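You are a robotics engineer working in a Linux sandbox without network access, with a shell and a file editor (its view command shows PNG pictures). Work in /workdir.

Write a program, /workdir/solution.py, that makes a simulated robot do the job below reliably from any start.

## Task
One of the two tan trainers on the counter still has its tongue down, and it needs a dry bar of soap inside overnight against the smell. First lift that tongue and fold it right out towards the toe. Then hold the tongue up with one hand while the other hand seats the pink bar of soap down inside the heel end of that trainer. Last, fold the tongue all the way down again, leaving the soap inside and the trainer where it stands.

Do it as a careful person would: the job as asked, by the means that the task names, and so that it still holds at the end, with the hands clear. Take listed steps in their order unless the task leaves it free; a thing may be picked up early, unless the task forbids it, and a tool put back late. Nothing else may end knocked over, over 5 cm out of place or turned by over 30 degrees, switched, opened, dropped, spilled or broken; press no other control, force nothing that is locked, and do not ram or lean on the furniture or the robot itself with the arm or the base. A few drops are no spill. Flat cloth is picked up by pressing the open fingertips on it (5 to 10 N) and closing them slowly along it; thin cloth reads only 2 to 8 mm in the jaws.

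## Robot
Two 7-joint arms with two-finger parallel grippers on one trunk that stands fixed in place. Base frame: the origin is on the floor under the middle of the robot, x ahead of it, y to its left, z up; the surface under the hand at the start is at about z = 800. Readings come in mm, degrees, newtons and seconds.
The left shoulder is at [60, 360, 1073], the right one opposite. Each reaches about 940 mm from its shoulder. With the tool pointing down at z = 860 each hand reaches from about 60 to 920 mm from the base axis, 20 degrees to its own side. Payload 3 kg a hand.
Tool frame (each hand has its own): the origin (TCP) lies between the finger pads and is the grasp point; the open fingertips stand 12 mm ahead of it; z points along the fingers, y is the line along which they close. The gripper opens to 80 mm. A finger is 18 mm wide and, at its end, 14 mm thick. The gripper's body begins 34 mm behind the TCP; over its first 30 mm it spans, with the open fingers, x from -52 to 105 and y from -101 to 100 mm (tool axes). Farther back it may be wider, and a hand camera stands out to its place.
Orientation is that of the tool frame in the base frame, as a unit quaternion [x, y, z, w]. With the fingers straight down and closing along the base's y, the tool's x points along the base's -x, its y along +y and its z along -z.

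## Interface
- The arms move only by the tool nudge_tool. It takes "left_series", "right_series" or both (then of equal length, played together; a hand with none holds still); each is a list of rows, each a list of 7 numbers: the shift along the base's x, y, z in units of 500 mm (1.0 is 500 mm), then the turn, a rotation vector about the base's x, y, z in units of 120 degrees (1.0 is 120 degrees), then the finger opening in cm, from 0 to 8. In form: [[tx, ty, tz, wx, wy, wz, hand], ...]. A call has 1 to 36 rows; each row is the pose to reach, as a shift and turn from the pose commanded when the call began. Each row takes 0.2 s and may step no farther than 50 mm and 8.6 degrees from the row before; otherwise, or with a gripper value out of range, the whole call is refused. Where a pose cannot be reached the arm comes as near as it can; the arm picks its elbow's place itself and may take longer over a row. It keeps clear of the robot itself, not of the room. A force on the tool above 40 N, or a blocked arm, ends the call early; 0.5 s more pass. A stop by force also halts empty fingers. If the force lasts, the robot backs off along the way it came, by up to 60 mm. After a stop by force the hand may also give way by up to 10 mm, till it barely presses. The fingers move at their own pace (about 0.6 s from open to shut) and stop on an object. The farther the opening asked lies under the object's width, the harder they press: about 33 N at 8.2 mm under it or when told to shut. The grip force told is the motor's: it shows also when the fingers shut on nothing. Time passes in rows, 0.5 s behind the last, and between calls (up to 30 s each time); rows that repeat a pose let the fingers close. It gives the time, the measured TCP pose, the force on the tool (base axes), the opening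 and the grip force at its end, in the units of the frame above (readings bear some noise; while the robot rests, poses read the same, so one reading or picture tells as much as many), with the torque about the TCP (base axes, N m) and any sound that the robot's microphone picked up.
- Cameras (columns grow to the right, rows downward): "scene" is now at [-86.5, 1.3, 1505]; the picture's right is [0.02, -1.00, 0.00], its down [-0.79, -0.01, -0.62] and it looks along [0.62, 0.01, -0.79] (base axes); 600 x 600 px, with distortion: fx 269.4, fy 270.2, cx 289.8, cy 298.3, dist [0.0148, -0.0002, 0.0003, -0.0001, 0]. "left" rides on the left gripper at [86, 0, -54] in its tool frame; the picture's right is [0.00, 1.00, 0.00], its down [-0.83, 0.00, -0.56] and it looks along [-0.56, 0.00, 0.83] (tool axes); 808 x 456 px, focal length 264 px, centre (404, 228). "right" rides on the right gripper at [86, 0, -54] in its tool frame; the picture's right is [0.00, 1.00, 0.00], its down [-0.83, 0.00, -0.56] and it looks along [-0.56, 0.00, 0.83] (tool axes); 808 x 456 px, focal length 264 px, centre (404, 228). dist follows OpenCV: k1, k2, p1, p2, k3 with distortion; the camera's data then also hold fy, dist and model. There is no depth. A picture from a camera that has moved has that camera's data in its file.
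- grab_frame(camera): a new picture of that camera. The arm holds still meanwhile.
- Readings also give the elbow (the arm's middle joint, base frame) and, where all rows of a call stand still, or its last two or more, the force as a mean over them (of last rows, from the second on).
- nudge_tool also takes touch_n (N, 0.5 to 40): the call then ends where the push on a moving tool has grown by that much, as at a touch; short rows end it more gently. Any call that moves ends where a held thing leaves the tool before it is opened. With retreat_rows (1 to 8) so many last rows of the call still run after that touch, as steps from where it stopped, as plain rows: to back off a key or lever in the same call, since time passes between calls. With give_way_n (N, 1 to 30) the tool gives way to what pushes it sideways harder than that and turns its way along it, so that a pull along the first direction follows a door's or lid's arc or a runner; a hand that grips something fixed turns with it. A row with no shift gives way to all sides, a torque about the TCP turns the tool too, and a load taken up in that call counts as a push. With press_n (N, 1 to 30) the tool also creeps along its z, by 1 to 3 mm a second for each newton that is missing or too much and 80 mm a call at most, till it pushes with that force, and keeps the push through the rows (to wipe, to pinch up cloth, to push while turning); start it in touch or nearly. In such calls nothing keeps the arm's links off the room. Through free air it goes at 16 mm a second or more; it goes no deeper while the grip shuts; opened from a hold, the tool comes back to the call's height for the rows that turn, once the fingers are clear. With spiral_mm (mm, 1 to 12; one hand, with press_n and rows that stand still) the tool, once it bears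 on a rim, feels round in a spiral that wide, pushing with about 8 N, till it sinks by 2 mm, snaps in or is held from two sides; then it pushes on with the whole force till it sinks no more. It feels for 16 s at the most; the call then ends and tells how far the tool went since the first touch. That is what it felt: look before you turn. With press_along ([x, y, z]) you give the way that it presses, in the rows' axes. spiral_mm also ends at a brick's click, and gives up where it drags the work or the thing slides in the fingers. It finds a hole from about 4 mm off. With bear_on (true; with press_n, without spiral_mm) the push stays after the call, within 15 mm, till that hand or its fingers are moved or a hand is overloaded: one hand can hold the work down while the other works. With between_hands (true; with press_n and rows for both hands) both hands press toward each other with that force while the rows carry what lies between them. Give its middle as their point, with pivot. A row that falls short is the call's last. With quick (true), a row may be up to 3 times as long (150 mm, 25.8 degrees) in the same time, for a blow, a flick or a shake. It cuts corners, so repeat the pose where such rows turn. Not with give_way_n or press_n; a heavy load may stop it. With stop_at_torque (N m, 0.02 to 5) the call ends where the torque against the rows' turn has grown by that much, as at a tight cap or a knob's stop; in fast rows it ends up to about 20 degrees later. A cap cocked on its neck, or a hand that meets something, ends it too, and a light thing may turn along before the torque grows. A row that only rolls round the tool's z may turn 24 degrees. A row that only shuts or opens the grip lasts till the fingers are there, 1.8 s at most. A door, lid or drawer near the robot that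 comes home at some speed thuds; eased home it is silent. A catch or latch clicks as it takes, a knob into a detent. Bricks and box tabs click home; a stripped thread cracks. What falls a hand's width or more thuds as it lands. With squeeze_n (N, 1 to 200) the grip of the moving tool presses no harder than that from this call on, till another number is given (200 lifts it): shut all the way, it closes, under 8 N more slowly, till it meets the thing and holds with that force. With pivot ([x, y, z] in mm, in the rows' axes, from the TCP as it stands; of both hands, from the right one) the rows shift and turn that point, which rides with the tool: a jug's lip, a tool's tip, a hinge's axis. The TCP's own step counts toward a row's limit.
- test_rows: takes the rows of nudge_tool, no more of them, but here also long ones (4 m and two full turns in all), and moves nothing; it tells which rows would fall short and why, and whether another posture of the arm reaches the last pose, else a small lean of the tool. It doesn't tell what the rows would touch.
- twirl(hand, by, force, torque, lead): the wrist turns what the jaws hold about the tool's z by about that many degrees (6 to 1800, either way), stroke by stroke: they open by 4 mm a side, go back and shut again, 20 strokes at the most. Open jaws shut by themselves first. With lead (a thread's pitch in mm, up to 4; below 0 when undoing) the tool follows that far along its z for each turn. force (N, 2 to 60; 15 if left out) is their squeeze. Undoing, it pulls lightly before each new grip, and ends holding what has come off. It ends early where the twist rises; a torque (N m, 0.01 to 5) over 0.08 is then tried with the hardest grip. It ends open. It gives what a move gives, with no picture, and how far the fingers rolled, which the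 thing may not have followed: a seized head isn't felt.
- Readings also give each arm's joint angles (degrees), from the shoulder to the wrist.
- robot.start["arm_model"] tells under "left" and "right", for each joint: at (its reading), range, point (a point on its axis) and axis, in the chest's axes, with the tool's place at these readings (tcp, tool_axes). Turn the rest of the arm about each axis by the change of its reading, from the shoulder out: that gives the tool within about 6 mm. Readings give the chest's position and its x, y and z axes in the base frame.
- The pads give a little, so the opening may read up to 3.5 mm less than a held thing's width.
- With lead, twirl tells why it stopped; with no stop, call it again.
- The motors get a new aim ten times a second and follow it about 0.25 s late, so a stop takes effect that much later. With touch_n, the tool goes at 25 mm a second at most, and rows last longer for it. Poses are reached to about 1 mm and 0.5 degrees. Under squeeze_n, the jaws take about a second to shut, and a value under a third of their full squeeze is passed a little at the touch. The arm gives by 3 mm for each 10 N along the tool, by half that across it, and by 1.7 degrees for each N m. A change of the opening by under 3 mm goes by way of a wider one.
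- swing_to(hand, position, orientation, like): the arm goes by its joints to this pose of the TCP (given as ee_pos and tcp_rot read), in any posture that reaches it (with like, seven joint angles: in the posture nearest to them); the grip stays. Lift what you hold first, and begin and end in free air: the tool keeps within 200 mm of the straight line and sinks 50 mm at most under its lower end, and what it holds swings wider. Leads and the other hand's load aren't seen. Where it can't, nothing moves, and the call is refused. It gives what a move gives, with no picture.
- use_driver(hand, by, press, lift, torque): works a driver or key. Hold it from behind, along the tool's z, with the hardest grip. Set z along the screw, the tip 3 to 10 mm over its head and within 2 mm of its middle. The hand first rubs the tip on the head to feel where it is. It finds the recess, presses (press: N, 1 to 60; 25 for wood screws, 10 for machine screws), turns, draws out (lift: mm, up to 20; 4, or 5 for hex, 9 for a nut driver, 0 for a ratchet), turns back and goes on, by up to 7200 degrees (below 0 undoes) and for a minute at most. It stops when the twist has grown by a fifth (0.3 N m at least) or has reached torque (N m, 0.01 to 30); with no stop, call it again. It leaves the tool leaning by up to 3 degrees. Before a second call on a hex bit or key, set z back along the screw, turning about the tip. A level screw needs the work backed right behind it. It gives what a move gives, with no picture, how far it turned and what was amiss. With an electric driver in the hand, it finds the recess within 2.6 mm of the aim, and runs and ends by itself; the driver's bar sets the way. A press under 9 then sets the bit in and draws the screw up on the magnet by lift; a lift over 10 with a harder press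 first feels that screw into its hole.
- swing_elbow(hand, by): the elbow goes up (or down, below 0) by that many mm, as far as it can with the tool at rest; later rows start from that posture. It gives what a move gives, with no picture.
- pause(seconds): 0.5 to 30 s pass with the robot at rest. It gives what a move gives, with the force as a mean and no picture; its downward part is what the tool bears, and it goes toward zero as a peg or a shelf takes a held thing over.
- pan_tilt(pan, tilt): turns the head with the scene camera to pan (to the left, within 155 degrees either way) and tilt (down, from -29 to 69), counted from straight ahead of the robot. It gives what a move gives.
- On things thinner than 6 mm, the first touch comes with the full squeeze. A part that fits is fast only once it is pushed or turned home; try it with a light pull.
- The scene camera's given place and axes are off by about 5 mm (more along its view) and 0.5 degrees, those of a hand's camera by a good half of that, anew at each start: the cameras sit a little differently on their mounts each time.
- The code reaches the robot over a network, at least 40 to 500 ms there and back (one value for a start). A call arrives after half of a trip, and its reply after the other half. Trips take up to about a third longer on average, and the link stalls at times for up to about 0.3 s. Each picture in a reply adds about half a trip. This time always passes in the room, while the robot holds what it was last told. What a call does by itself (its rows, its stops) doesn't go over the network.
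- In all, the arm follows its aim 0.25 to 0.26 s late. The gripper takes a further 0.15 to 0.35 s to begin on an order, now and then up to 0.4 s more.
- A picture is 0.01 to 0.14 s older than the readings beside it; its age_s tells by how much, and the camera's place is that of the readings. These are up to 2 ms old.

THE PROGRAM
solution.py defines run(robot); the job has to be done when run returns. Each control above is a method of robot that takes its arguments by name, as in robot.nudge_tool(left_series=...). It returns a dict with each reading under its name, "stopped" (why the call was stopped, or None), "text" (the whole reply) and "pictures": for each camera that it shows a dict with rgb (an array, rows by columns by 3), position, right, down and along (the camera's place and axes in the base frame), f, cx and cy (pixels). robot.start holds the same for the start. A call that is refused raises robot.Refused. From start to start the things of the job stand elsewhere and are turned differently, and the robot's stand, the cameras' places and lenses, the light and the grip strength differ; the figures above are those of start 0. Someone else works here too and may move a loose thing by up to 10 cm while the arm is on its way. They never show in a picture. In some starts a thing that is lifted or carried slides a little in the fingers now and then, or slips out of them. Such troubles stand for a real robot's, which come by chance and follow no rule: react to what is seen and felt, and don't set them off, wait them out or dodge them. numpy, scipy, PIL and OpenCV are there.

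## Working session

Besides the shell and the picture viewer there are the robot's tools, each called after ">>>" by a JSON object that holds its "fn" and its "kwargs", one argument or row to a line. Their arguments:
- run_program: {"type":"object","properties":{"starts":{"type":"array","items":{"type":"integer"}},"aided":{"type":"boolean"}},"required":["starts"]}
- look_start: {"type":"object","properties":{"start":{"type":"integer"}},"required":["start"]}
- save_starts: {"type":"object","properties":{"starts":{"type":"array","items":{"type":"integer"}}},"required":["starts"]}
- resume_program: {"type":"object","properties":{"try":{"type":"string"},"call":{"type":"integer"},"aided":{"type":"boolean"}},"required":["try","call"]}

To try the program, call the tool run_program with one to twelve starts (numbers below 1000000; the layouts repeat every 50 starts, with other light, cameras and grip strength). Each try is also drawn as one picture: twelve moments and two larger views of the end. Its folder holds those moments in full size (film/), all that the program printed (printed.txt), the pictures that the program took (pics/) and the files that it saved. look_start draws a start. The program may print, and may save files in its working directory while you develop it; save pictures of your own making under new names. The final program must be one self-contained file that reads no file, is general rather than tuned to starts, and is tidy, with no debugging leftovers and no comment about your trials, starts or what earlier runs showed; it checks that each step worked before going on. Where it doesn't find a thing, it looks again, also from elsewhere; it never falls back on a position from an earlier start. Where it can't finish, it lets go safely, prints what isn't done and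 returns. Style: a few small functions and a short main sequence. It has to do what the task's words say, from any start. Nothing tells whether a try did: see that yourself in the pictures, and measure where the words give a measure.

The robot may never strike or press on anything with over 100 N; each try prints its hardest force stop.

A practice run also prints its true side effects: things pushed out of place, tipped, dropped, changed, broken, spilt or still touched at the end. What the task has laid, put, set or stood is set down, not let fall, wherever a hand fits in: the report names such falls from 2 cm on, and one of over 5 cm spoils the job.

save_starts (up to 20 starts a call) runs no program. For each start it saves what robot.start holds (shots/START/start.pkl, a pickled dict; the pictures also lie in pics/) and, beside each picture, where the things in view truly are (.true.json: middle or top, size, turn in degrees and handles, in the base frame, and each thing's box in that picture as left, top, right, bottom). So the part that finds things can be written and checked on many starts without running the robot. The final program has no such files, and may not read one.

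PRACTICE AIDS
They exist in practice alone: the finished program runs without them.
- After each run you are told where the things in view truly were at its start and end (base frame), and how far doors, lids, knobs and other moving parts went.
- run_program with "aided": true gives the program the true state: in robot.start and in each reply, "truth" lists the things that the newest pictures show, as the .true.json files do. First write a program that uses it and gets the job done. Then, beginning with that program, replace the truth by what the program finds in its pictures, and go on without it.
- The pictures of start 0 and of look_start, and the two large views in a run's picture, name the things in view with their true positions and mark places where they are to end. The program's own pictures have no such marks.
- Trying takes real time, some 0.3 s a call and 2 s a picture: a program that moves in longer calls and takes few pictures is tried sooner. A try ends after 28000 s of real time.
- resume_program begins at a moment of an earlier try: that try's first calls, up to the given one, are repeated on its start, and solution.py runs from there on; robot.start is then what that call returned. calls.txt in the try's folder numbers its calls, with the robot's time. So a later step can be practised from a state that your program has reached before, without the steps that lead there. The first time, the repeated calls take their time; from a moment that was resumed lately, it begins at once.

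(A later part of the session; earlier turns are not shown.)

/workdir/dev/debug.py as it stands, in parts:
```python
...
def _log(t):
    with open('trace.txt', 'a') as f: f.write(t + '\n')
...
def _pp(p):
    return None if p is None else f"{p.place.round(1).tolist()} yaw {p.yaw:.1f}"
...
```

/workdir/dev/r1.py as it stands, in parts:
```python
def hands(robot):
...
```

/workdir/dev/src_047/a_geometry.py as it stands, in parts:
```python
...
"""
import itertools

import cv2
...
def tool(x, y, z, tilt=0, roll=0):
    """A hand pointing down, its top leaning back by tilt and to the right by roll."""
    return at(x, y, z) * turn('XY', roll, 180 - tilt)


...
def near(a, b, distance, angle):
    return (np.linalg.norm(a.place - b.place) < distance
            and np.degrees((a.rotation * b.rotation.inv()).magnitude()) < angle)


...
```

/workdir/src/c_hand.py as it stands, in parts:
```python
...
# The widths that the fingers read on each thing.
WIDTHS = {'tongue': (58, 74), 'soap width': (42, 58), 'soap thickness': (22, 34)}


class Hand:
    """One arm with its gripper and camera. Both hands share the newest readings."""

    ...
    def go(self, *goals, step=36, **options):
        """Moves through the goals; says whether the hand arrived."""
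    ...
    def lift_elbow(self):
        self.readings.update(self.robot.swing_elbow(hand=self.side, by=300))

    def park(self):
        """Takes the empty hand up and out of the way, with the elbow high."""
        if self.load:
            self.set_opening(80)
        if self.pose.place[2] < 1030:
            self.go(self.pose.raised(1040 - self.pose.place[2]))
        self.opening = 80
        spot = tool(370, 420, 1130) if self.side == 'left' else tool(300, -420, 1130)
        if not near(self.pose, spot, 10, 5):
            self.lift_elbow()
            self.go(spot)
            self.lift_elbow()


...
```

```bash
cd /workdir && cat src/b_vision.py; cat dev/debug.py dev/onedge.py dev/ts.sh dev/ex.sh dev/r1.py
```

```text
# ---------------------------------------------------------------- what the things look like

COUNTER, FOOTBED = 800, 836

# The trainer's frame: x towards the toe, y to the left, the origin under the tongue's hinge.
HINGE = at(0, 0, 888)
COLLAR = at(-140, -3, 0)
# Outlines run with their brighter side to the left.
COLLAR_LINES = [
    [(-173, -28.5, 897), (-191.6, -16.7, 909), (-197.3, -10.7, 919), (-199.6, -1.9, 920),
     (-196.8, 6.1, 918.5), (-190.4, 12.2, 908), (-174, 22.4, 898.6)],
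    [(-198, -26, 906), (-206, -15, 917.6), (-209, -1.3, 922.7), (-204, 13.7, 921), (-192.3, 24.3, 913.8)],
    [(-110, -30.3, 904.6), (-126, -38.5, 906.3)], [(-126.3, 32.7, 906.3), (-110, 24.6, 904.6)]]
TONGUE_LINES = [
    [(-107.5, 22.7, 909.6), (-110.4, 16.1, 911), (-110.3, -16.4, 910.7), (-106.6, -27.9, 910.4)],
    [(-98, -32.1, 910), (-76, -34.5, 904.5), (-51.3, -31.5, 904.4), (-38.7, -29.3, 905), (-10, -25.7, 892)],
    [(-10, 25.5, 892.4), (-31.4, 28.7, 901.7), (-46.3, 31.2, 904.6), (-85.5, 33.4, 910.8), (-98, 32, 911)]]
# With the tongue lifted, the gap between the eyelets and the label under the tongue show instead.
GAP_LINES = [
    [(-24.1, -21.3, 889.6), (-40.5, -22, 894.3), (-65.6, -27.4, 898.4), (-95, -27.9, 900.4), (-107.6, -29.4, 904.6)],
    [(-108.4, 24.9, 902.2), (-94.7, 22.1, 900.2), (-63.7, 21.9, 893.6), (-36, 17.6, 886.4), (-23.7, 17.3, 888.4)]]
LABEL_LINE = [(-77.5, -7.6, 904.2), (-98.3, -6.9, 906.6), (-98.8, 19.6, 905.8), (-78, 19.4, 903.8), (-77.5, -7.6, 904.2)]
# Spots on and round one half of a trainer with its tongue down, each with its brightness.
TRAINER_SHADES = np.array([
    (-95, 0, 914, .8), (-95, 20, 913, .7), (-70, 0, 911, .7), (-70, 20, 910, .7), (-45, 0, 905, .7),
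    (-45, 18, 904, .7), (-22, 10, 897, .7), (-122, 0, 905, .2), (-122, 16, 905, .2), (-145, 0, 905, .2),
    (-145, 20, 905, .2), (-168, 8, 905, .3), (-140, 46, 908, .8), (-162, 37, 903, .5), (-122, 35, 906, .6),
    (-10, 34, 875, .5), (-45, 42, 870, .4), (-208, 0, 890, .6), (-212, 0, 858, .3), (-208, 20, 860, .3),
    (-220, 0, 820, .7), (-212, 26, 820, .7), (-250, 0, 800, .8), (-245, 40, 800, .8), (-215, 66, 800, .8)])
# One finger pad of a shut hand, in the tool's frame.
PAD_LINE = np.array([(7.7, 3, 11.2), (7.8, 9.6, 11.2), (9.4, 8.9, -4.1), (-11.4, 7.1, -5.7), (-11.6, .5, -5.8)])


def rounded_box(half, corner, edge):
    round_, up = grid(np.linspace(.01, 6.23, 72), np.linspace(-1.5, 1.5, 16)).T
    radius = corner - edge + edge * np.cos(up)
    return np.column_stack([np.sign(np.cos(round_)) * (half[0] - corner) + radius * np.cos(round_),
                            np.sign(np.sin(round_)) * (half[1] - corner) + radius * np.sin(round_),
                            np.sign(up) * (half[2] - edge) + edge * np.sin(up)])


# The soap's frame: x along its length, z through its thickness, the origin in its middle.
SOAP_SKIN = rounded_box((43.5, 27.5, 14.5), 23, 10)
SOAP_LYING = at(0, 0, COUNTER + 15)
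SOAP_ON_EDGE = at(0, 0, COUNTER + 29) * turn('x', -90)


# ---------------------------------------------------------------- seeing

class Picture:
    def __init__(self, data, correction=Pose()):
        self.rgb = data['rgb'].astype(np.float32)
        grey = self.rgb.mean(axis=2)
        self.grey = grey / np.percentile(grey, 85)
        self.blurred = {}
        axes = np.column_stack([data['right'], data['down'], data['along']])
        self.camera = Pose(data['position'], Rotation.from_matrix(axes)) * correction
        self.focal = np.array([data['f'], data.get('fy', data['f'])])
        self.centre = np.array([data['cx'], data['cy']])
        self.bend = data['dist'][0] if 'dist' in data else 0

    def project(self, points):
        local = self.camera.inverse()(points)
        flat = local[..., :2] / np.maximum(local[..., 2:], 1)
        return self.centre + self.focal * flat * (1 + self.bend * (flat ** 2).sum(-1, keepdims=True))

    def onto_level(self, pixels, height):
        rays = self.camera.rotation.apply(np.c_[(pixels - self.centre) / self.focal, np.ones(len(pixels))])
        return self.camera.place + rays * (height - self.camera.place[2]) / np.minimum(rays[:, 2:], -.01)

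    def shade(self, pixels, blur):
        if blur not in self.blurred:
            self.blurred[blur] = cv2.GaussianBlur(self.grey, (0, 0), blur)
        return cv2.remap(self.blurred[blur], pixels.astype(np.float32), None, cv2.INTER_LINEAR,
                         borderMode=cv2.BORDER_REPLICATE)

    def contrast(self, ends, width):
        """How much brighter the picture is on the left of each set of line pieces than on the right."""
        first, last = np.split(self.project(ends), 2, axis=-2)
        across = (last - first)[..., ::-1] * (1, -1)
        across *= width / np.maximum(np.linalg.norm(across, axis=-1, keepdims=True), 1e-6)
        middle = (first + last) / 2
        return np.tanh(2 * (self.shade(middle + across, .7 * width) - self.shade(middle - across, .7 * width))).mean(-1)


def pieces(lines, length):
    """Cuts lines into short pieces; gives all their first ends, then all their last ends."""
    cuts = [np.linspace(a, b, 2 + int(np.linalg.norm(np.subtract(b, a)) / length))
            for line in lines for a, b in zip(line, line[1:])]
    return np.vstack([cut[:-1] for cut in cuts] + [cut[1:] for cut in cuts])


def climb(score, best, step):
    """Looks for the best three numbers on finer and finer grids, with sharper and sharper edges."""
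    for scale, width in ((1, 4), (.5, 2.5), (.2, 1.5), (.08, 1.2)):
        tried = best + scale * np.array(step) * grid(*[range(-4, 5)] * 3)
        scores = score(tried, width)
        best = tried[scores.argmax()]
    return best, scores.max()


def camera_correction(picture, hand, opening):
    """The shift of a hand's camera on its mount, from where the finger pads appear."""
    pad = PAD_LINE + (0, opening / 2, 0)
    ends = hand(pieces([pad, pad[::-1] * (1, -1, 1)], 1.5))
    shift, score = climb(lambda tried, width: picture.contrast(ends - tried[:, None], width), np.zeros(3), (2, 2, 2))
    return Pose(picture.camera.rotation.inv().apply(shift)) if score > .2 else Pose()


def spot_trainer(picture):
    """Roughly where a trainer stands with its tongue down, or None."""
    spots = np.vstack([TRAINER_SHADES, TRAINER_SHADES[TRAINER_SHADES[:, 1] > 0] * (1, -1, 1, 1)])
    wanted = spots[:, 3] - spots[:, 3].mean()
    stands = grid(range(480, 920, 8), range(-250, 350, 8), range(-48, 61, 6))
    scores = []
    for some in np.array_split(stands, 8):
        seen = picture.shade(picture.project(stood(spots[:, :3], some)), 1.2)
        seen -= seen.mean(axis=1, keepdims=True)
        scores += list(seen @ wanted / np.linalg.norm(wanted) / np.sqrt((seen ** 2).sum(axis=1) + .1))
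    return standing(*stands[np.argmax(scores)]) if max(scores) > .84 else None


def tongue_angle(picture, shoe):
    """How far the tongue is folded out: from its label if that shows, else from its upper face."""
    def best(lines, angles, play):
        ends = HINGE.inverse()(pieces(lines, 4))
        folded = np.array([(HINGE * turn('y', angle))(ends) for angle in angles])
        scores = np.max([picture.contrast(shoe(folded + (0, v, 0)), 1.5) for v in range(-play, play + 1)], axis=0)
        return angles[scores.argmax()], scores.max()

    angle, score = best([LABEL_LINE], range(45, 164), play=8)
    return angle if score > .46 else best(TONGUE_LINES, range(-2, 45), play=0)[0]


def fit_trainer(picture, guess):
    """The pose of the trainer that stands within 110 mm of the guess and its tongue's angle, or None."""
    def fit(lines, start):
        ends = pieces(lines, 4) - COLLAR.place
        best, score = climb(lambda tried, width: picture.contrast(frame(stood(ends, tried)), width), start, (2, 2, 1.5))
        return best, frame * standing(*best) * COLLAR.inverse(), score

    frame = guess * COLLAR
    stands = grid(range(-108, 109, 4), range(-108, 109, 4), range(-24, 25, 6))
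    stands = stands[np.hypot(stands[:, 0], stands[:, 1]) < 110]
    scores = picture.contrast(frame(stood(pieces(COLLAR_LINES, 10) - COLLAR.place, stands)), 4)
    stand, shoe, _ = fit(COLLAR_LINES, stands[scores.argmax()])
    angle = tongue_angle(picture, shoe)
    _, shoe, score = fit(COLLAR_LINES + (TONGUE_LINES if angle < 5 else GAP_LINES if angle >= 45 else []), stand)
    return (shoe, tongue_angle(picture, shoe)) if score > .22 else None


def pink_outline(picture):
    """The outline of the largest soap-pink patch, or None."""
    colour = cv2.GaussianBlur(picture.rgb, (0, 0), .8) + 8
    grey = colour.mean(axis=2)
    low, high = np.percentile(grey, (60, 90))
    tint = np.log(colour / np.median(colour[(grey >= low) & (grey <= high)], axis=0))
    red, blue = tint[..., 0] - tint[..., 1], tint[..., 2] - tint[..., 1]
    pink = (red > .18) & (red < .7) & (blue > .1 * red) & (blue < .7 * red)
    outlines = cv2.findContours(pink.astype(np.uint8), cv2.RETR_EXTERNAL, cv2.CHAIN_APPROX_NONE)[0]
    outline = max(outlines, key=cv2.contourArea, default=None)
    return None if outline is None or cv2.contourArea(outline) < 80 else outline[:, 0].astype(float)


def fit_soap(pictures, guess, doubt):
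    """The soap's pose and the misfit in pixels. Doubt is how far each shift and turn of the guess may be off."""
    ways = np.array([(np.cos(a), np.sin(a)) for a in np.radians(range(0, 360, 10))]).T
    outlines = [pink_outline(picture) for picture in pictures]
    if any(outline is None for outline in outlines):
        return guess, np.inf
    extents = [(outline @ ways).max(axis=0) + .3 for outline in outlines]

    def pose(change):
        change = change * doubt
        return guess * Pose(change[:3], Rotation.from_rotvec(np.radians(change[3:])))

    def misfit(change):
        skin = pose(change)(SOAP_SKIN)
        return np.concatenate([(p.project(skin) @ ways).max(axis=0) - e for p, e in zip(pictures, extents)])

    best = least_squares(lambda change: np.r_[misfit(change), 1.5 * change], np.zeros(6), loss='soft_l1').x
    return pose(best), np.median(np.abs(misfit(best)))


def soap_on_counter(picture):
    """The pose of the soap if it is seen whole on the counter, flat or on its edge, else None."""
    def fit(rest, doubt):
        level = picture.onto_level(outline, rest.place[2])[:, :2]
        x, y = np.linalg.svd(level - level.mean(axis=0), full_matrices=False)[2][0]
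        return fit_soap([picture], standing(*level.mean(axis=0), np.degrees(np.arctan2(y, x))) * rest, doubt)

    outline = pink_outline(picture)
    if outline is None:
        return None
    flat, on_edge = fit(SOAP_LYING, (30, 30, 0, 0, 0, 60)), fit(SOAP_ON_EDGE, (30, 0, 30, 0, 60, 0))
    soap, misfit = on_edge if on_edge[1] + .5 < flat[1] else flat
    return soap if misfit < 3 else None


def lies_flat(soap):
    return abs(soap.rotation.apply((0, 0, 1))[2]) > .7


def shows_lettering(picture, soap):
    """Whether the face of the soap that looks along its z bears the lettering."""
    face = grid(np.arange(-12, 12, .25), np.arange(-22, 22, .25), [15]).reshape(96, -1, 3)[..., [1, 0, 2]]
    pixels = picture.project(soap(face))
    grain = picture.shade(pixels, 1) / picture.shade(pixels, 5) - 1
    strips = np.sqrt((grain ** 2).reshape(12, -1).mean(axis=1))
    return strips.max() > 1.8 * np.sort(strips)[2]


def soap_in_trainer(picture, shoe):
    """How far along the trainer the soap lies inside it, or None."""
    outline = pink_outline(picture)
    if outline is None:
        return None
    spots = shoe.inverse()(picture.onto_level(outline, FOOTBED + 22))
    u, v, _ = (spots.min(axis=0) + spots.max(axis=0)) / 2
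    return u if -190 < u < 0 and abs(v) < 35 else None


# ---- development tracing
np.set_printoptions(suppress=True, linewidth=200, precision=1)
_S = {}
def _log(t):
    with open('trace.txt', 'a') as f: f.write(t + '\n')
def _thing(name):
    for t in _S['readings'].get('truth', []):
        if t['name'] == name: return t
def _pp(p):
    return None if p is None else f"{p.place.round(1).tolist()} yaw {p.yaw:.1f}"
def _loc(p):
    return (_S['shoe'].inverse()(p) if 'shoe' in _S else np.array(p)).round(1).tolist()
def _truth():
    s, g = _thing('bar of soap'), _thing('right shoe tongue')
    return (f" | soap {_loc(s['centre'])} y{s['yaw']:.0f} t{s['tilt']} z{s['foot_top_z']}" if s else '') + (f" tongue {g['now']} {_loc(g['pivot'])[:2]}" if g else '')
def _wrap(name, show, owner=None):
    f = getattr(owner, name) if owner else globals()[name]
    def g(*a, **k):
        try: r = f(*a, **k)
        except Exception as e:
            _log(f"  {name} RAISED {type(e).__name__} {e}"); raise
        t = show(r, *a, **k)
        if t is not None: _log(f"{_S['readings']['t']:5.0f} {name} {t}")
        return r
    setattr(owner, name, g) if owner else globals().__setitem__(name, g)
_init = Hand.__init__
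def _i(self, robot, side, readings):
    _S['readings'] = readings; _S[side] = self; _init(self, robot, side, readings)
Hand.__init__ = _i
def _ft(r, p, g):
    if r: _S['shoe'] = r[0]
    return (f"{_pp(r[0])} angle {r[1]}" if r else 'None') + _truth()
_wrap('fit_trainer', _ft)
def _fs(r, ps, g, d):
    e = g.inverse() * r[0]
    return f"{_loc(r[0].place)} yaw {r[0].yaw:.0f} misfit {r[1]:.1f} vs guess {e.place} {e.rotation.as_rotvec(degrees=True)}" + _truth()
_wrap('fit_soap', _fs)
_wrap('feel', lambda r, h, goal, **k: f"{h.side} {r} at {_loc(h.pose.place)} off {h.pose.place - goal.place} F {h.force} w {h.width}" + _truth(), Hand)
_wrap('grip', lambda r, h, o, **k: f"{h.side} {o} -> {h.width}", Hand)
_wrap('soap_in_trainer', lambda r, *a: f"{r if r is None else round(r, 1)}" + _truth())
_wrap('go', lambda r, h, *g, **k: (f"{h.side} {r} at {_loc(h.pose.place)} goal {_loc(g[-1].place)} rot {np.degrees((h.pose.rotation * g[-1].rotation.inv()).magnitude()):.1f} F {h.force} w {h.width} stop {h.readings['stopped']} {'' if h.readings['stopped'] or r else ''}" + _truth()) if (not r and 'touch_n' not in k) or 'press_n' in k else None, Hand)
_wrap('pick_grip', lambda r, l, s, sh: None if r else 'None for ' + _pp(s))

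for _n in ('pick_soap', 'hand_over', 'hold_tongue', 'lower_soap', 'lay_flat', 'drag_soap', 'close_tongue', 'open_tongue'): _wrap(_n, lambda r, *a, **k: 'done' + _truth())
_wrap('lift_elbow', lambda r, h: f"{h.side} {h.readings[h.side + '_elbow']} {np.round(h.readings[h.side + '_joint angles']).astype(int).tolist()} {h.readings['stopped']}", Hand)
for _n in ('let_go', 'set_down', 'draw_back'): _wrap(_n, lambda r, *a, **k: 'done' + _truth())
_wrap('shows_lettering', lambda r, *a: str(r) + _truth())
_go = Hand.go
def _g(h, *g, **k):
    r = _go(h, *g, **k)
    s = h.readings['stopped']
    if s and 'as much as was asked' not in s and 'touch_n' in k: _log(f"{h.readings['t']:5.0f} STOP {h.side} at {_loc(h.pose.place)} {s} F {h.force}" + _truth())
    return r
Hand.go = _g

# ---- leave the soap on edge on the counter once
_work = work_at_heel; _did = []
def work_at_heel(left, right, shoe, side):
    if not _did:
        _did.append(1)
        dx, dy, yaw = _S['case']
        left.park()
        set_down(right, free_spot(shoe) * standing(dx, dy, yaw) * SOAP_ON_EDGE * THICKNESS_GRIP)
        _log(f"EDGE {dx, dy, yaw}" + _truth())
        raise Failed('test')
    raise KeyboardInterrupt
_run = run
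def run(robot):
    s = [t for t in robot.start['truth'] if t['name'] == 'bar of soap'][0]['centre']
    _S['case'] = min(CASES, key=lambda c: np.hypot(c[0] - s[0], c[1] - s[1]))[2]
    try: _run(robot)
    except KeyboardInterrupt: pass
#!/bin/sh
# compact trace: ts.sh run_start [pattern] [width]
grep -v 'lift_elbow' /workdir/runs/$1/trace.txt | grep -E "${2:-.}" | sed -E 's/ off \[[^]]*\]//; s/ F \[[^]]*\]//; s/ goal \[[^]]*\] rot [0-9.]*//; s/ z\[[0-9., ]*\]//; s/\.0\b//g; s/ stop None//; s/ vs guess \[[^]]*\] \[[^]]*\]//; s/; the commanded pose is now the measured one//; s/([0-9])\.[0-9]+/\1/g; s/, /,/g; s/  */ /g' | cut -c1-${3:-150}
#!/bin/sh
cd /workdir; cat src/*.py dev/debug.py dev/r1.py dev/r2.py > solution.py

def hands(robot):
    R = dict(robot.start); out = []
    for side in ('left', 'right'):
        h = Hand.__new__(Hand); h.robot, h.side, h.readings = robot, side, R; h.correction = Pose()
        h.opening = 80 if h.width > 75 else 0; out.append(h)
        h.load = None if h.opening else 'tongue' if h.width > 58 else 'soap width' if h.width > 40 else 'soap thickness'
    _S['readings'] = R
    return out
```

```bash
cd /workdir && ls runs | tail -5; awk '$1>=140 && $1<=215' runs/049_start73/trace.txt | cut -c1-260 | head -40; cat runs/049_start73/calls.txt | awk 'NR>=120 && NR<=175' | cut -c1-140
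```

```text
048_start74
048_start75
049_start72
049_start73
049_start74
  140 grip right soap thickness -> 28.5
  147 shows_lettering True | soap [-314.7, -169.2, 987.0] y-148 t43 z[956.0, 1018.0] tongue 151.3 [-0.7, 0.7]
  147 hand_over done | soap [-314.7, -169.2, 987.0] y-148 t43 z[956.0, 1018.0] tongue 151.3 [-0.7, 0.7]
  148 lift_elbow left [67.1, 303.1, 1393.8] [0, -9, 44, 134, 71, 36, 16] None
  153 lift_elbow left [-85.2, 281.5, 1351.2] [-24, -45, 11, 149, 8, 75, -18] None
  167 feel right False at [-321.0, -167.7, 842.4] off [0.  0.6 5.9] F [ 0.  -0.6 -0.6] w 27.8 | soap [-321.6, -168.1, 828.0] y-157 t94 z[798.0, 858.0] tongue 151.3 [-0.7, 0.7]
  172 set_down done | soap [-321.4, -167.2, 828.0] y-157 t96 z[797.0, 859.0] tongue 151.3 [-0.7, 0.7]
  176 lift_elbow right [85.6, -395.1, 1394.1] [76, -19, -25, 144, 132, -33, -113] None
  178 go right False at [-368.9, -210.5, 1052.3] goal [-479.9, -425.3, 1130.0] rot 33.2 F [-1.2 -0.7 -0.1] w 79.9 stop None  | soap [-321.4, -167.2, 828.0] y-157 t96 z[797.0, 859.0] tongue 151.3 [-0.7, 0.7]
  179 lift_elbow right [35.7, -381.5, 1397.1] [38, -20, -1, 141, 164, -33, -149] None
  179 let_go done | soap [-321.4, -167.2, 828.0] y-157 t96 z[797.0, 859.0] tongue 151.3 [-0.7, 0.7]
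  184 fit_trainer [710.7, 72.0, 0.0] yaw 8.5 angle 151 | soap [-320.9, -167.6, 828.0] y-157 t96 z[797.0, 859.0] tongue 151.3 [-0.6, 1.1]
  184 soap_in_trainer None | soap [-320.9, -167.6, 828.0] y-157 t96 z[797.0, 859.0] tongue 151.3 [-0.6, 1.1]
  189 lift_elbow left [237.0, 312.3, 1342.9] [3, 21, 28, 96, -5, 71, 40] None
  194 lift_elbow left [-96.8, 324.7, 1354.5] [-12, -45, 2, 149, 1, 75, -11] None
  194 fit_soap [-297.6, -182.3, 815.0] yaw -169 misfit 0.7 vs guess [ 0.5 -0.3  0. ] [ 0.   0.  -3.5] | soap [-320.9, -167.6, 828.0] y-157 t96 z[797.0, 859.0] tongue 151.3 [-0.6, 1.1]
  194 fit_soap [-308.0, -177.6, 829.0] yaw -158 misfit 0.5 vs guess [ 0.8  0.  -0.4] [-0.  -6.8  0. ] | soap [-320.9, -167.6, 828.0] y-157 t96 z[797.0, 859.0] tongue 151.3 [-0.6, 1.1]
  201 fit_soap [-320.0, -167.7, 815.0] yaw 24 misfit 3.2 vs guess [ 1.  -0.7  0. ] [0.  0.  0.3] | soap [-320.9, -167.6, 828.0] y-157 t96 z[797.0, 859.0] tongue 151.3 [-0.6, 1.1]
  201 fit_soap [-320.2, -168.6, 829.0] yaw 23 misfit 1.6 vs guess [ 1.5  0.  -0.8] [0.  0.5 0. ] | soap [-320.9, -167.6, 828.0] y-157 t96 z[797.0, 859.0] tongue 151.3 [-0.6, 1.1]
  201 pick_grip None for [418.8, -141.9, 829.0] yaw 23.4
  201 pick_grip None for [418.8, -141.9, 829.0] yaw 23.4
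  205 lift_elbow left [260.6, 256.3, 1311.7] [14, 31, 41, 87, -2, 77, 64] None
  211 lift_elbow left [-101.8, 313.3, 1354.1] [-15, -46, 4, 150, 3, 76, -13] None
  211 fit_soap [-297.9, -182.5, 815.0] yaw -169 misfit 0.6 vs guess [-0.1 -0.3  0. ] [ 0.  0. -4.] | soap [-320.9, -167.6, 828.0] y-157 t96 z[797.0, 859.0] tongue 151.3 [-0.6, 1.1]
  211 fit_soap [-308.2, -177.7, 829.0] yaw -158 misfit 0.5 vs guess [ 0.1  0.  -0.5] [-0.  -6.4 -0. ] | soap [-320.9, -167.6, 828.0] y-157 t96 z[797.0, 859.0] tongue 151.3 [-0.6, 1.1]
  214 go right False at [-366.1, -210.6, 1049.5] goal [-317.9, -182.5, 985.0] rot 29.4 F [ 0.6 -0.7 -0.2] w 79.9 stop None  | soap [-320.9, -167.6, 828.0] y-157 t96 z[797.0, 859.0] tongue 151.3 [-0.6, 1.1]
120 224.3 s grab_frame
121 225.8 s nudge_tool
122 226.9 s swing_elbow
123 230.5 s nudge_tool
124 231.7 s swing_elbow
125 233.1 s pan_tilt
126 233.5 s grab_frame
127 234.4 s test_rows
128 239.2 s nudge_tool
129 239.5 s grab_frame
130 242.0 s nudge_tool
131 243.2 s swing_elbow
132 247.5 s nudge_tool
133 248.7 s swing_elbow
134 250.1 s pan_tilt
135 250.5 s grab_frame
136 252.2 s nudge_tool
137 253.6 s pause
138 254.8 s swing_elbow
139 256.0 s nudge_tool
140 257.2 s swing_elbow
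141 258.4 s swing_elbow
142 259.5 s nudge_tool
143 260.8 s swing_elbow
144 264.4 s nudge_tool
145 264.8 s grab_frame
146 266.6 s grab_frame
147 268.0 s nudge_tool
148 269.5 s swing_elbow
149 273.0 s nudge_tool
150 274.2 s swing_elbow
151 275.7 s pan_tilt
152 276.1 s grab_frame
153 277.0 s test_rows
154 281.8 s nudge_tool
155 282.2 s grab_frame
156 284.7 s nudge_tool
157 285.9 s swing_elbow
158 290.2 s nudge_tool
159 291.4 s swing_elbow
160 292.8 s pan_tilt
161 293.2 s grab_frame
162 294.8 s nudge_tool
163 296.2 s pause
164 297.4 s swing_elbow
165 298.6 s nudge_tool
166 299.8 s swing_elbow
167 303.3 s nudge_tool
168 303.8 s grab_frame
169 305.2 s grab_frame
170 306.6 s nudge_tool
171 308.1 s swing_elbow
172 311.7 s nudge_tool
173 312.9 s swing_elbow
174 314.3 s pan_tilt
175 314.7 s grab_frame
```

```bash
cd /workdir && python - <<'E'
import re
p='src/c_hand.py'; s=open(p).read()
s=s.replace("""WIDTHS = {'tongue': (58, 74), 'soap width': (42, 58), 'soap thickness': (22, 34)}
""","""WIDTHS = {'tongue': (58, 74), 'soap width': (42, 58), 'soap thickness': (22, 34)}
# Where each hand waits, and its joint angles there with the elbow high and the wrist straight.
PARKED = {'left': (tool(370, 420, 1130), [0, -44, 0, 149, 0, 75, 0]),
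          'right': (tool(300, -420, 1130), [-16, -60, 1, 158, 1, 83, -15])}
""")
s=s.replace("""    def park(self):
""","""    def swing(self, goal, posture):
        with contextlib.suppress(self.robot.Refused):
            self.readings.update(self.robot.swing_to(hand=self.side, position=goal.place.tolist(),
                                                     orientation=goal.rotation.as_quat().tolist(), like=posture))

    def park(self):
""")
s=s.replace("""        spot = tool(370, 420, 1130) if self.side == 'left' else tool(300, -420, 1130)
        if not near(self.pose, spot, 10, 5):
            self.lift_elbow()
            self.go(spot)
""","""        spot, posture = PARKED[self.side]
        if not near(self.pose, spot, 10, 5):
            self.lift_elbow()
            if not self.go(spot) and not self.readings['stopped']:
                self.swing(spot, posture)
""")
open(p,'w').write(s)
p='src/a_geometry.py'; s=open(p).read()
s=s.replace("import itertools\n","import contextlib\nimport itertools\n")
open(p,'w').write(s)
E
awk '$2>=165 && $2<=182' runs/049_start73/calls.txt
cat > dev/r2.py <<'E'

def run(robot):
    left, right = hands(robot)
    _log(str(right.readings['right_joint angles']))
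    right.load = None
    right.park()
    _log(str(right.readings['right_joint angles']) + _pp(right.pose))
    _log(right.readings['text'][:600])
E
dev/ex.sh
```

```text
85 165.6 s nudge_tool
86 167.0 s pause
87 168.5 s nudge_tool
88 170.4 s pause
89 171.7 s nudge_tool
90 173.1 s pause
91 175.3 s nudge_tool
92 176.5 s swing_elbow
93 178.0 s nudge_tool
94 179.2 s swing_elbow
```

>>> {"fn": "resume_program", "kwargs": {
  "try": "049_start73",
  "call": 91,
  "aided": true
}}

```text
start 73: the program ran to its end; ended at 178 s after 3 calls; force stops 1, the hardest at 40 N; side effects: soap bar tipped; picture: runs/050_start73/film.png
truly, at the start (base frame, mm): right shoe tongue middle [652.0, 64.0, 904.0], turned to -0.0 degrees (shut 0.0, open 160.0); bar of soap middle [472.0, -214.0, 815.0], turned 122.0 degrees; inside of the right trainer top [645.0, 61.0, 836.0], turned 8.0 degrees; toothbrush middle [688.0, 338.0, 863.0], turned 51.0 degrees; tile cleaner bottle trigger middle [847.0, -306.0, 1025.0], turned to -0.0 degrees (shut 0.0, open 20.0); shoelace middle [583.0, -191.0, 802.0]; left tan trainer middle [661.0, 192.0, 861.0], turned 10.0 degrees; shoelace middle [582.0, -336.0, 802.0]; left shoe tongue middle [786.0, 214.0, 892.0], turned to 159.7 degrees (shut 0.0, open 160.0); clear plastic box middle [697.0, 336.0, 830.0], turned -78.0 degrees; dial middle [720.0, -350.0, 848.0], turned to 0.0 degrees (shut 0.0, open 355.0); dryer door middle [596.0, -606.0, 1022.0], turned to 0.0 degrees (shut 0.0, open 115.0); clear lid middle [696.0, 341.0, 802.0], turned -78.0 degrees; kitchen timer middle [720.0, -350.0, 817.0], turned -100.0 degrees; sponge middle [750.0, -265.0, 816.0]; bottle cap middle [904.0, 126.0, 1028.0], turned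 -140.0 degrees
truly, at the end (base frame, mm): right shoe tongue middle [769.0, 81.0, 901.0], turned to 151.5 degrees (shut 0.0, open 160.0); bar of soap middle [428.0, -150.0, 828.0], turned -158.0 degrees; inside of the right trainer top [645.0, 60.0, 836.0], turned 9.0 degrees; dryer door middle [596.0, -606.0, 1022.0], turned to 0.0 degrees (shut 0.0, open 115.0); toothbrush middle [688.0, 338.0, 863.0], turned 51.0 degrees; shoelace middle [582.0, -336.0, 802.0]
truly, parts that move: right shoe tongue turns from 0 (shut) to 160 (open) degrees: -0 at the start, -0 to 159.5 on the way, 151.5 at the end; tile cleaner bottle trigger turns from 0 (shut) to 20 (open) degrees: -0 at the start, -0 to -0 on the way, -0 at the end; left shoe tongue turns from 0 (shut) to 160 (open) degrees: 159.7 at the start, 159.7 to 159.7 on the way, 159.7 at the end; dial turns from 0 (shut) to 355 (open) degrees: 0 at the start, 0 to 0 on the way, 0 at the end; dryer door turns from 0 (shut) to 115 (open) degrees: 0 at the start, 0 to 0 on the way, 0 at the end
```

```bash
cd /workdir && cat runs/050_start73/trace.txt | cut -c1-400; cat runs/050_start73/calls.txt | tail -5; grep -n "STOP\|stop [^N]" runs/049_start73/trace.txt | cut -c1-300 | head
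```

```text
[-1.6, -46.6, 43.6, 166.7, 50.9, 24.8, -22.1]
  173 lift_elbow right [-75.2, -393.9, 1369.0] [21, -39, 13, 170, 3, 16, 11] None
  178 lift_elbow right [-172.0, -329.7, 1302.0] [-8, -60, -4, 157, -4, 83, -10] None
[-8.3, -60.1, -4.1, 157.0, -3.7, 83.2, -9.5][299.3, -419.8, 1130.3] yaw 179.5
t: 177.5
left_ee_pos: [373.0, 417.8, 1129.1]
left_tcp_rot: [-0.001, 1.0, -0.001, -0.001]
left_wrist_force: [-0.1, 0.4, 0.2]
left_moment: [0.01, -0.01, -0.04]
left_gripper_width: 80.0
left_grasp_force: 0.0
left_joint angles: [-23.5, -45.1, 10.4, 149.2, 7.7, 75.6, -17.9]
left_elbow: [-86.9, 280.3, 1352.5]
right_ee_pos: [299.3, -419.8, 1130.3]
right_tcp_rot: [0.004, 1.0, -0.001, -0.001]
right_wrist_force: [0.8, 0.1, 0.5]
right_moment: [-0.02, -0.01, 0.03]
right_gripper_width: 79.8
right_grasp_force: 0.1
right_joint angles: [-8.3, -60.1, -4.1, 157.0, -3.7, 83.2, -9.5]
right_elbow: [-172.0, -329.7,
90 168.6 s pause
91 171.4 s nudge_tool
92 173.4 s swing_elbow
93 176.1 s nudge_tool
94 177.5 s swing_elbow
23:   91 go right False at [-313.5, -187.0, 841.5] goal [-322.5, -168.0, 845.0] rot 0.3 F [-0.4  0.   1.8] w 12.0 stop stopped in row 12 (right hand): the force on the tool passed its limit at 40 N (the readings are from after the stop); the commanded pose is now the measured one  | soap [-298.0, -2
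```

```bash
cd /workdir && cat > dev/r2.py <<'E'

def run(robot):
    left, right = hands(robot)
    _log(str(right.readings['right_joint angles']) + _pp(right.pose))
    right.load = None
    right.swing(right.pose, [76, -19, -25, 144, 132, -33, -113])
    _log(str(right.readings['right_joint angles']) + _pp(right.pose))
    right.park()
    _log(str(right.readings['right_joint angles']) + _pp(right.pose))
    _log(right.readings['text'][-400:])
E
dev/ex.sh
```

```text
(no output)
```

>>> {"fn": "resume_program", "kwargs": {
  "try": "049_start73",
  "call": 91,
  "aided": true
}}

```text
start 73: the program ran to its end; ended at 185 s after 5 calls; force stops 0; side effects: soap bar tipped; picture: runs/051_start73/film.png
truly, at the start (base frame, mm): right shoe tongue middle [652.0, 64.0, 904.0], turned to -0.0 degrees (shut 0.0, open 160.0); bar of soap middle [472.0, -214.0, 815.0], turned 122.0 degrees; inside of the right trainer top [645.0, 61.0, 836.0], turned 8.0 degrees; toothbrush middle [688.0, 338.0, 863.0], turned 51.0 degrees; tile cleaner bottle trigger middle [847.0, -306.0, 1025.0], turned to -0.0 degrees (shut 0.0, open 20.0); shoelace middle [583.0, -191.0, 802.0]; left tan trainer middle [661.0, 192.0, 861.0], turned 10.0 degrees; shoelace middle [582.0, -336.0, 802.0]; left shoe tongue middle [786.0, 214.0, 892.0], turned to 159.7 degrees (shut 0.0, open 160.0); clear plastic box middle [697.0, 336.0, 830.0], turned -78.0 degrees; dial middle [720.0, -350.0, 848.0], turned to 0.0 degrees (shut 0.0, open 355.0); dryer door middle [596.0, -606.0, 1022.0], turned to 0.0 degrees (shut 0.0, open 115.0); clear lid middle [696.0, 341.0, 802.0], turned -78.0 degrees; kitchen timer middle [720.0, -350.0, 817.0], turned -100.0 degrees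; sponge middle [750.0, -265.0, 816.0]; bottle cap middle [904.0, 126.0, 1028.0], turned -140.0 degrees
truly, at the end (base frame, mm): right shoe tongue middle [769.0, 81.0, 901.0], turned to 151.5 degrees (shut 0.0, open 160.0); bar of soap middle [428.0, -150.0, 828.0], turned -158.0 degrees; inside of the right trainer top [645.0, 60.0, 836.0], turned 9.0 degrees; dryer door middle [596.0, -606.0, 1022.0], turned to 0.0 degrees (shut 0.0, open 115.0); toothbrush middle [688.0, 338.0, 863.0], turned 51.0 degrees; shoelace middle [582.0, -336.0, 802.0]
truly, parts that move: right shoe tongue turns from 0 (shut) to 160 (open) degrees: -0 at the start, -0 to 151.5 on the way, 151.5 at the end; tile cleaner bottle trigger turns from 0 (shut) to 20 (open) degrees: -0 at the start, -0 to -0 on the way, -0 at the end; left shoe tongue turns from 0 (shut) to 160 (open) degrees: 159.7 at the start, 159.7 to 159.7 on the way, 159.7 at the end; dial turns from 0 (shut) to 355 (open) degrees: 0 at the start, 0 to 0 on the way, 0 at the end; dryer door turns from 0 (shut) to 115 (open) degrees: 0 at the start, 0 to 0 on the way, 0 at the end
```

```bash
cd /workdir && cat runs/051_start73/trace.txt | cut -c1-400; cat runs/051_start73/calls.txt | tail -7
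```

```text
[-1.6, -46.6, 43.6, 166.7, 50.9, 24.8, -22.1][399.7, -160.0, 1049.4] yaw -159.8
[73.0, -19.7, -24.6, 142.8, 134.7, -32.7, -118.5][400.5, -160.1, 1049.5] yaw -159.8
  176 lift_elbow right [82.6, -402.7, 1395.4] [73, -20, -24, 143, 134, -33, -118] None
  178 go right False at [385.8, -193.6, 1058.5] goal [300.0, -420.0, 1130.0] rot 33.8 F [ 0.4 -0.3 -0.3] w 80.1 stop None  | soap [428.0, -150.0, 828.0] y-158 t96 z[797.0, 859.0] tongue 151.5 [710.0, 72.0]
  185 lift_elbow right [-163.8, -297.6, 1304.1] [-15, -60, 1, 157, 1, 83, -15] None
[-15.0, -59.9, 0.6, 157.0, 0.7, 82.8, -15.0][300.3, -420.1, 1130.1] yaw -179.8
01, 0.02, -0.01]
right_gripper_width: 80.1
right_grasp_force: 0.0
right_joint angles: [-15.0, -59.9, 0.6, 157.0, 0.7, 82.8, -15.0]
right_elbow: [-163.8, -297.6, 1304.1]
right hand out of reach, approached as far as the arm can: row 1
chest position: [-0.0, -0.2, 1073.0]
chest axes: [[1.0, 0.0, 0.0], [0.0, 1.0, 0.0], [0.0, 0.0, 1.0]]
head pan, tilt: [-0.1, 50.1]
stops so far: 1, the hardest at 40 N
90 173.1 s pause
91 171.4 s nudge_tool
92 174.7 s swing_to
93 176.0 s swing_elbow
94 178.4 s nudge_tool
95 183.4 s swing_to
96 184.6 s swing_elbow
```

```bash
cd /workdir && sed -n 15,32p runs/049_start73/trace.txt | cut -c1-420; echo; grep -h "passed its limit" runs/04[1-9]_*/trace.txt | cut -c1-120 | head -30; grep -c "drag_soap done" runs/04[1-9]_*/trace.txt | grep -v ":0" | tr '\n' ' '
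```

```text
   68 fit_soap [-265.2, -260.3, 815.0] yaw 123 misfit 0.2 vs guess [ 0.3 -0.1  0. ] [  0.    0.  -12.3] | soap [-279.0, -247.4, 815.0] y122 t0 z[800.0, 830.0] tongue 151.3 [-0.7, 0.7]
   68 fit_soap [-276.8, -253.7, 829.0] yaw 110 misfit 0.8 vs guess [1.1 0.  0.4] [-0.  25.1 -0. ] | soap [-279.0, -247.4, 815.0] y122 t0 z[800.0, 830.0] tongue 151.3 [-0.7, 0.7]
   68 pick_grip None for [487.5, -224.7, 815.0] yaw 122.8
   68 fit_soap [-265.2, -260.3, 815.0] yaw 123 misfit 0.2 vs guess [ 0.3 -0.1  0. ] [  0.    0.  -12.3] | soap [-279.0, -247.4, 815.0] y122 t0 z[800.0, 830.0] tongue 151.3 [-0.7, 0.7]
   68 fit_soap [-276.8, -253.7, 829.0] yaw 110 misfit 0.8 vs guess [1.1 0.  0.4] [-0.  25.1 -0. ] | soap [-279.0, -247.4, 815.0] y122 t0 z[800.0, 830.0] tongue 151.3 [-0.7, 0.7]
   75 fit_soap [-280.2, -248.3, 815.0] yaw 122 misfit 0.4 vs guess [-0.9  0.1  0. ] [ 0.   0.  -2.1] | soap [-279.0, -247.4, 815.0] y122 t0 z[800.0, 830.0] tongue 151.3 [-0.7, 0.7]
   75 fit_soap [-287.6, -249.8, 829.0] yaw 120 misfit 3.7 vs guess [-0.9  0.   1.9] [ 0.  4. -0.] | soap [-279.0, -247.4, 815.0] y122 t0 z[800.0, 830.0] tongue 151.3 [-0.7, 0.7]
   88 feel right False at [-286.0, -248.7, 842.0] off [-2.6 -0.7  5. ] F [ 0.3 -0.4  0.6] w 12.0 | soap [-279.1, -248.4, 815.0] y122 t0 z[800.0, 830.0] tongue 151.3 [-0.7, 0.7]
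   91 go right False at [-313.5, -187.0, 841.5] goal [-322.5, -168.0, 845.0] rot 0.3 F [-0.4  0.   1.8] w 12.0 stop stopped in row 12 (right hand): the force on the tool passed its limit at 40 N (the readings are from after the stop); the commanded pose is now the measured one  | soap [-298.0, -206.1, 815.0] y125 t1 z[799.0, 830.0] tongue 151.3 [-0.7, 0.7]
   95 lift_elbow right [23.0, -354.2, 1398.3] [16, -21, 12, 145, 5, 55, 16] None
   99 lift_elbow right [-170.5, -326.5, 1303.7] [-9, -60, -4, 157, -3, 83, -10] None
   99 drag_soap done | soap [-298.0, -206.1, 815.0] y125 t0 z[800.0, 830.0] tongue 151.3 [-0.7, 0.7]
   99 fit_soap [-284.4, -217.8, 815.0] yaw 126 misfit 0.2 vs guess [0.  0.1 0. ] [  0.    0.  -10.7] | soap [-298.0, -206.1, 815.0] y125 t0 z[800.0, 830.0] tongue 151.3 [-0.7, 0.7]
   99 fit_soap [-295.6, -212.3, 829.0] yaw 115 misfit 0.7 vs guess [0.7 0.  0.6] [ 0. 22.  0.] | soap [-298.0, -206.1, 815.0] y125 t0 z[800.0, 830.0] tongue 151.3 [-0.7, 0.7]
  107 fit_soap [-298.3, -206.1, 815.0] yaw -55 misfit 0.6 vs guess [1.1 0.3 0. ] [ 0.   0.  -0.1] | soap [-298.0, -206.1, 815.0] y125 t0 z[800.0, 830.0] tongue 151.3 [-0.7, 0.7]
  107 fit_soap [-298.0, -205.2, 829.0] yaw -54 misfit 5.0 vs guess [1.4 0.  0.4] [ 0.  -1.1  0. ] | soap [-298.0, -206.1, 815.0] y125 t0 z[800.0, 830.0] tongue 151.3 [-0.7, 0.7]
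  115 feel left True at [-289.2, -226.9, 820.6] off [-2.8  2.2  1.8] F [ 1.2  0.  -0.1] w 80.0 | soap [-298.0, -206.1, 815.0] y125 t0 z[800.0, 830.0] tongue 151.3 [-0.7, 0.7]
  119 grip left soap width -> 52.7

  174 go right False at [-141.0, -0.4, 888.4] goal [-140.4, -0.6, 887.0] rot 0.3 F [-1.3  1.2  1.2] w 30.1 stop stopped 
  177 STOP right at [-136.2, -7.1, 880.2] stopped in row 13 (right hand): the force on the tool passed its limit at 40 N
   91 go right False at [-313.5, -187.0, 841.5] goal [-322.5, -168.0, 845.0] rot 0.3 F [-0.4  0.   1.8] w 12.0 stop stop
runs/041_start52/trace.txt:1 runs/041_start58/trace.txt:1 runs/041_start73/trace.txt:1 runs/041_start92/trace.txt:19 runs/044_start64/trace.txt:1 runs/046_start71/trace.txt:1 runs/048_start71/trace.txt:1 runs/048_start72/trace.txt:1 runs/048_start74/trace.txt:1 runs/048_start75/trace.txt:1 runs/049_start72/trace.txt:1 runs/049_start73/trace.txt:1 runs/049_start74/trace.txt:2 
```

```bash
cd /workdir && cat dev/dragclear.py; sed -n 1,40p dev/clear.py; cat dev/cases.py
```

```text
import sys; sys.path.insert(0,'/workdir/dev')
from clear import *
Q=np.array([-16,-60.4,1.4,157.6,1.3,82.8,-15.3])
T=int(sys.argv[1])
def clearance(pv,x,y,old=False):
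    shoe=standing(*pv,8); p=np.array([x,y,815.]); away=from_trainers(shoe,p)
    crowded=old or np.linalg.norm(away)<170
    facing=turn('z',shoe.yaw+crowded*np.clip(np.degrees(np.arctan2(-away[1],-away[0])),0,90))
    top=at(*p)*facing*tool(-3,0,30,tilt=30 if crowded else T); to=(free_spot(shoe).place-p)*(1,1,0)
    end=at(*to)*top
    q,w=walk('right',Q,[at(*p)*facing*tool(-20,0,170),top.raised(110),top,at(*facing((-30*crowded,0,0)))*top,end,end.raised(195),tool(300,-420,1130)],pv,shoe,20)
    return w
print('129 old',clearance((710,73),553,-265,True),'new',clearance((710,73),553,-265))
for pv in ((660,123),(760,23)):
    print(pv); xs=range(pv[0]-360,pv[0]-50,50); print('     ',*[f'{x:9d}' for x in xs])
    for y in range(pv[1]+60,pv[1]-500,-60):
        row=[]
        for x in xs:
            if np.linalg.norm(from_trainers(standing(*pv,8),np.array([x,y,0.])))<80: row.append('        -'); continue
            w=clearance(pv,x,y); row.append(f'{w[0]:4.0f}/{w[1]:3.0f}'+('!' if w[3]>5 else ' '))
        print(f'{y:5d}',*row)
import sys; sys.path.insert(0,'/workdir/dev')
import numpy as np, kin
np.set_printoptions(suppress=True,linewidth=200,precision=0)
exec(''.join(open('/workdir/src/'+f).read() for f in ('a_geometry.py','b_vision.py','c_hand.py','d_tongue.py','e_soap.py')))
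HP=np.vstack([v[::9] for v in kin.hand(46).values()])
MD={h:(np.array(m['point']),np.array(m['axis'])/np.linalg.norm(m['axis'],axis=1)[:,None],np.array(m['at']),np.array(m['tcp']),np.array(m['tool_axes']).T,np.array(m['range'])) for h,m in kin.M.items()}
def fk(h,q):
    P,A,q0,tcp,T,_=MD[h]; R=np.eye(3); t=np.zeros(3); pts=np.zeros((7,3)); ax=np.zeros((7,3))
    for i in range(7):
        pts[i]=R@P[i]+t; ax[i]=R@A[i]; r=cv2.Rodrigues(A[i]*np.radians(q[i]-q0[i]))[0]
        t=R@(P[i]-r@P[i])+t; R=R@r
    return R@tcp+t+kin.C,R@T,pts+kin.C,ax
def ik(h,pose,q):
    rg=MD[h][5]; mid=rg.mean(1); half=(rg[:,1]-rg[:,0])/2; G=pose.rotation.as_matrix()
    for it in range(6):
        p,R,pts,ax=fk(h,q)
        e=np.r_[pose.place-p,300*cv2.Rodrigues(G@R.T)[0][:,0]]
        if it and np.linalg.norm(e)<.7: break
        J=np.vstack([np.cross(ax,p-pts).T,300*ax.T]); Ji=J.T@np.linalg.inv(J@J.T+100*np.eye(6))
        q=np.clip(q+np.degrees(Ji@e)+(it==0)*(np.eye(7)-Ji@J)@(-6*((q-mid)/half)**5),rg[:,0],rg[:,1])
    return q,np.linalg.norm(e),np.min(half-np.abs(q-mid)),(p,R,pts)
def dbox(P,lo,hi): return np.linalg.norm(P-np.clip(P,lo,hi),axis=1).min()
def dryer(P,pv):
    P=P-[pv[0]-660,pv[1]-123,0]
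    return min(dbox(P,(535,-900,800),(900,-362,1200)),dbox(P,(495,-397,915),(540,-373,1135)))
def shoes(P,shoe):
    return min(dbox(shoe.inverse()(P),(-222,-58,800),(90,190,922)),(P[:,2]-800).min())
def walk(h,q,goals,pv,shoe,step=40):
    p,R,_,_=fk(h,q); worst=[999,999,999,0]
    for pose in way([Pose(p,Rotation.from_matrix(R)),*goals],step):
        q,e,m,(p,R,pts)=ik(h,pose,q); z=R[:,2]; H=HP@R.T+p
        S=[(H,0),(np.linspace(pts[3],pts[4],8),62),(np.linspace(pts[4],p-207*z,3),50),(np.array([p-240*z]),48)]
        worst=[min(worst[0],*[dryer(P,pv)-r for P,r in S]),min(worst[1],*[shoes(P,shoe)-r for P,r in S]),min(worst[2],m),max(worst[3],e)]
    return q,np.array(worst)
PARK=np.array([0,-44,0,149,0,75,0.])
STANDS=[((660,23),)*2,((660,123),)*2,((760,23),)*2,((760,123),)*2,((600,28),(710,73))]
if __name__=='__main__':
    res=[]
    for x,dy,z,psi,rho in itertools.product((390,410,430),(-180,-210),(950,975,1000),(25,32,39),(-32,-39,-46)):
        W=[]
CASES=[(380.0, -174.0, (0, 0, 0)), (432.0, -183.0, (100, -100, 40)), (387.0, -88.0, (50, 190, 10)), (472.0, -214.0, (0, 0, 20))]
```

```bash
cd /workdir && (timeout 250 python dev/dragclear.py 0 > /tmp/dc0.txt 2>&1 &  timeout 250 python dev/dragclear.py 12 > /tmp/dc12.txt 2>&1; wait); cat /tmp/dc0.txt /tmp/dc12.txt
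```

```text
129 old [-43.  30.  12.   1.] new [36. 33. 16.  1.]
(660, 123)
            300       350       400       450       500       550       600
  183  105/ 24   121/ 30   121/  4!         -         -         -         -
  123  105/ 26   121/ 30   121/ 13!         -         -         -         -
   63  105/ 28   115/ 30   110/ 18!         -         -         -         -
    3  105/ 28   105/ 28    92/ 30    81/ 19    56/ 18    40/ 23    26/ 29 
  -57  105/ 28   105/ 28   105/ 27    67/ 30    44/ 30    27/ 30    12/ 30 
 -117  105/ 28   105/ 28   105/ 28    88/ 28    62/ 28    40/ 25    21/ 24 
 -177  105/ 28   105/ 28   103/ 28    70/ 28    40/ 28    15/ 28     0/ 28 
 -237  105/ 28!  105/ 28    69/ 28    39/ 28    11/ 28     0/ 28     0/ 28 
 -297  105/ 28!   94/ 28!   53/ 28     5/ 28     0/ 28     0/ 28   -12/ 28 
 -357   72/ 28!   76/ 28!   45/ 28     0/ 28   -34/ 28   -47/ 28   -54/ 28 
(760, 23)
            400       450       500       550       600       650       700
   83  211/ 33   144/ 27!  144/  4!         -         -         -         -
   23  211/ 33   229/ 28!  144/ 13!         -         -         -         -
  -37  211/ 33   223/ 27!  212/ 18!         -         -         -         -
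  -97  211/ 33   211/ 33   188/ 30   164/ 19   144/ 18   130/ 22   118/ 29 
 -157  211/ 33   211/ 33   188/ 33   131/ 30   107/ 30   105/ 30    96/ 30 
 -217  211/ 33   192/ 33   162/ 33   137/ 33   115/ 33    98/ 33    83/ 33 
 -277  186/ 33   147/ 33   116/ 33    97/ 33    77/ 33    61/ 33    49/ 33 
 -337  160/ 33   113/ 33    69/ 33    40/ 33    27/ 33    16/ 33     8/ 33 
 -397  152/ 33   104/ 33    55/ 33     5/ 33     0/ 33     0/ 33     0/ 33 
 -457  144/ 33    94/ 33    45/ 33     0/ 33   -34/ 33   -47/ 33   -48/ 33 
129 old [-43.  30.  12.   1.] new [36. 31. 13.  1.]
(660, 123)
            300       350       400       450       500       550       600
  183  112/ 31   121/ 30   121/  4!         -         -         -         -
  123  112/ 31   121/ 30   121/ 13!         -         -         -         -
   63  112/ 31   115/ 30   110/ 18!         -         -         -         -
    3  112/ 31   112/ 31    92/ 30    81/ 19    56/ 18    40/ 23    26/ 29 
  -57  112/ 31   112/ 31   112/ 31    67/ 30    44/ 30    27/ 30    12/ 30 
 -117  112/ 31   112/ 31   112/ 31    88/ 31    62/ 31    40/ 30    21/ 28 
 -177  112/ 31!  112/ 31   103/ 31    70/ 31    40/ 31    15/ 31     0/ 31 
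 -237  112/ 31!  112/ 31!   82/ 31    42/ 31    11/ 31     0/ 31     0/ 31 
 -297   84/ -1!   75/ 31!   68/ 31    20/ 31     0/ 31     0/ 31   -12/ 31 
 -357   78/ 31!   43/ 31!   51/ 31     7/ 31    -8/ 31   -45/ 31   -50/ 31 
(760, 23)
            400       450       500       550       600       650       700
   83  221/ 31   144/ 27!  144/  4!         -         -         -         -
   23  221/ 31   229/ 28!  144/ 13!         -         -         -         -
  -37  221/ 31   223/ 27!  212/ 18!         -         -         -         -
  -97  221/ 31   221/ 31   188/ 30   164/ 19   144/ 18   130/ 22   118/ 29 
 -157  221/ 32!  213/ 31   188/ 31   131/ 30   107/ 30   105/ 30    96/ 30 
 -217  221/ 32   192/ 31   162/ 31   137/ 31   115/ 31    98/ 31    83/ 31 
 -277  199/ 32   157/ 31   121/ 31    97/ 31    77/ 31    61/ 31    49/ 31 
 -337  175/ 31   128/ 31    82/ 31    43/ 31    29/ 31    16/ 31     8/ 31 
 -397  167/ 31   119/ 31    70/ 31    20/ 31     0/ 31     0/ 31     0/ 31 
 -457  153/ 31   103/ 31    54/ 31     7/ 31    -8/ 31   -44/ 31   -50/ 31 
```

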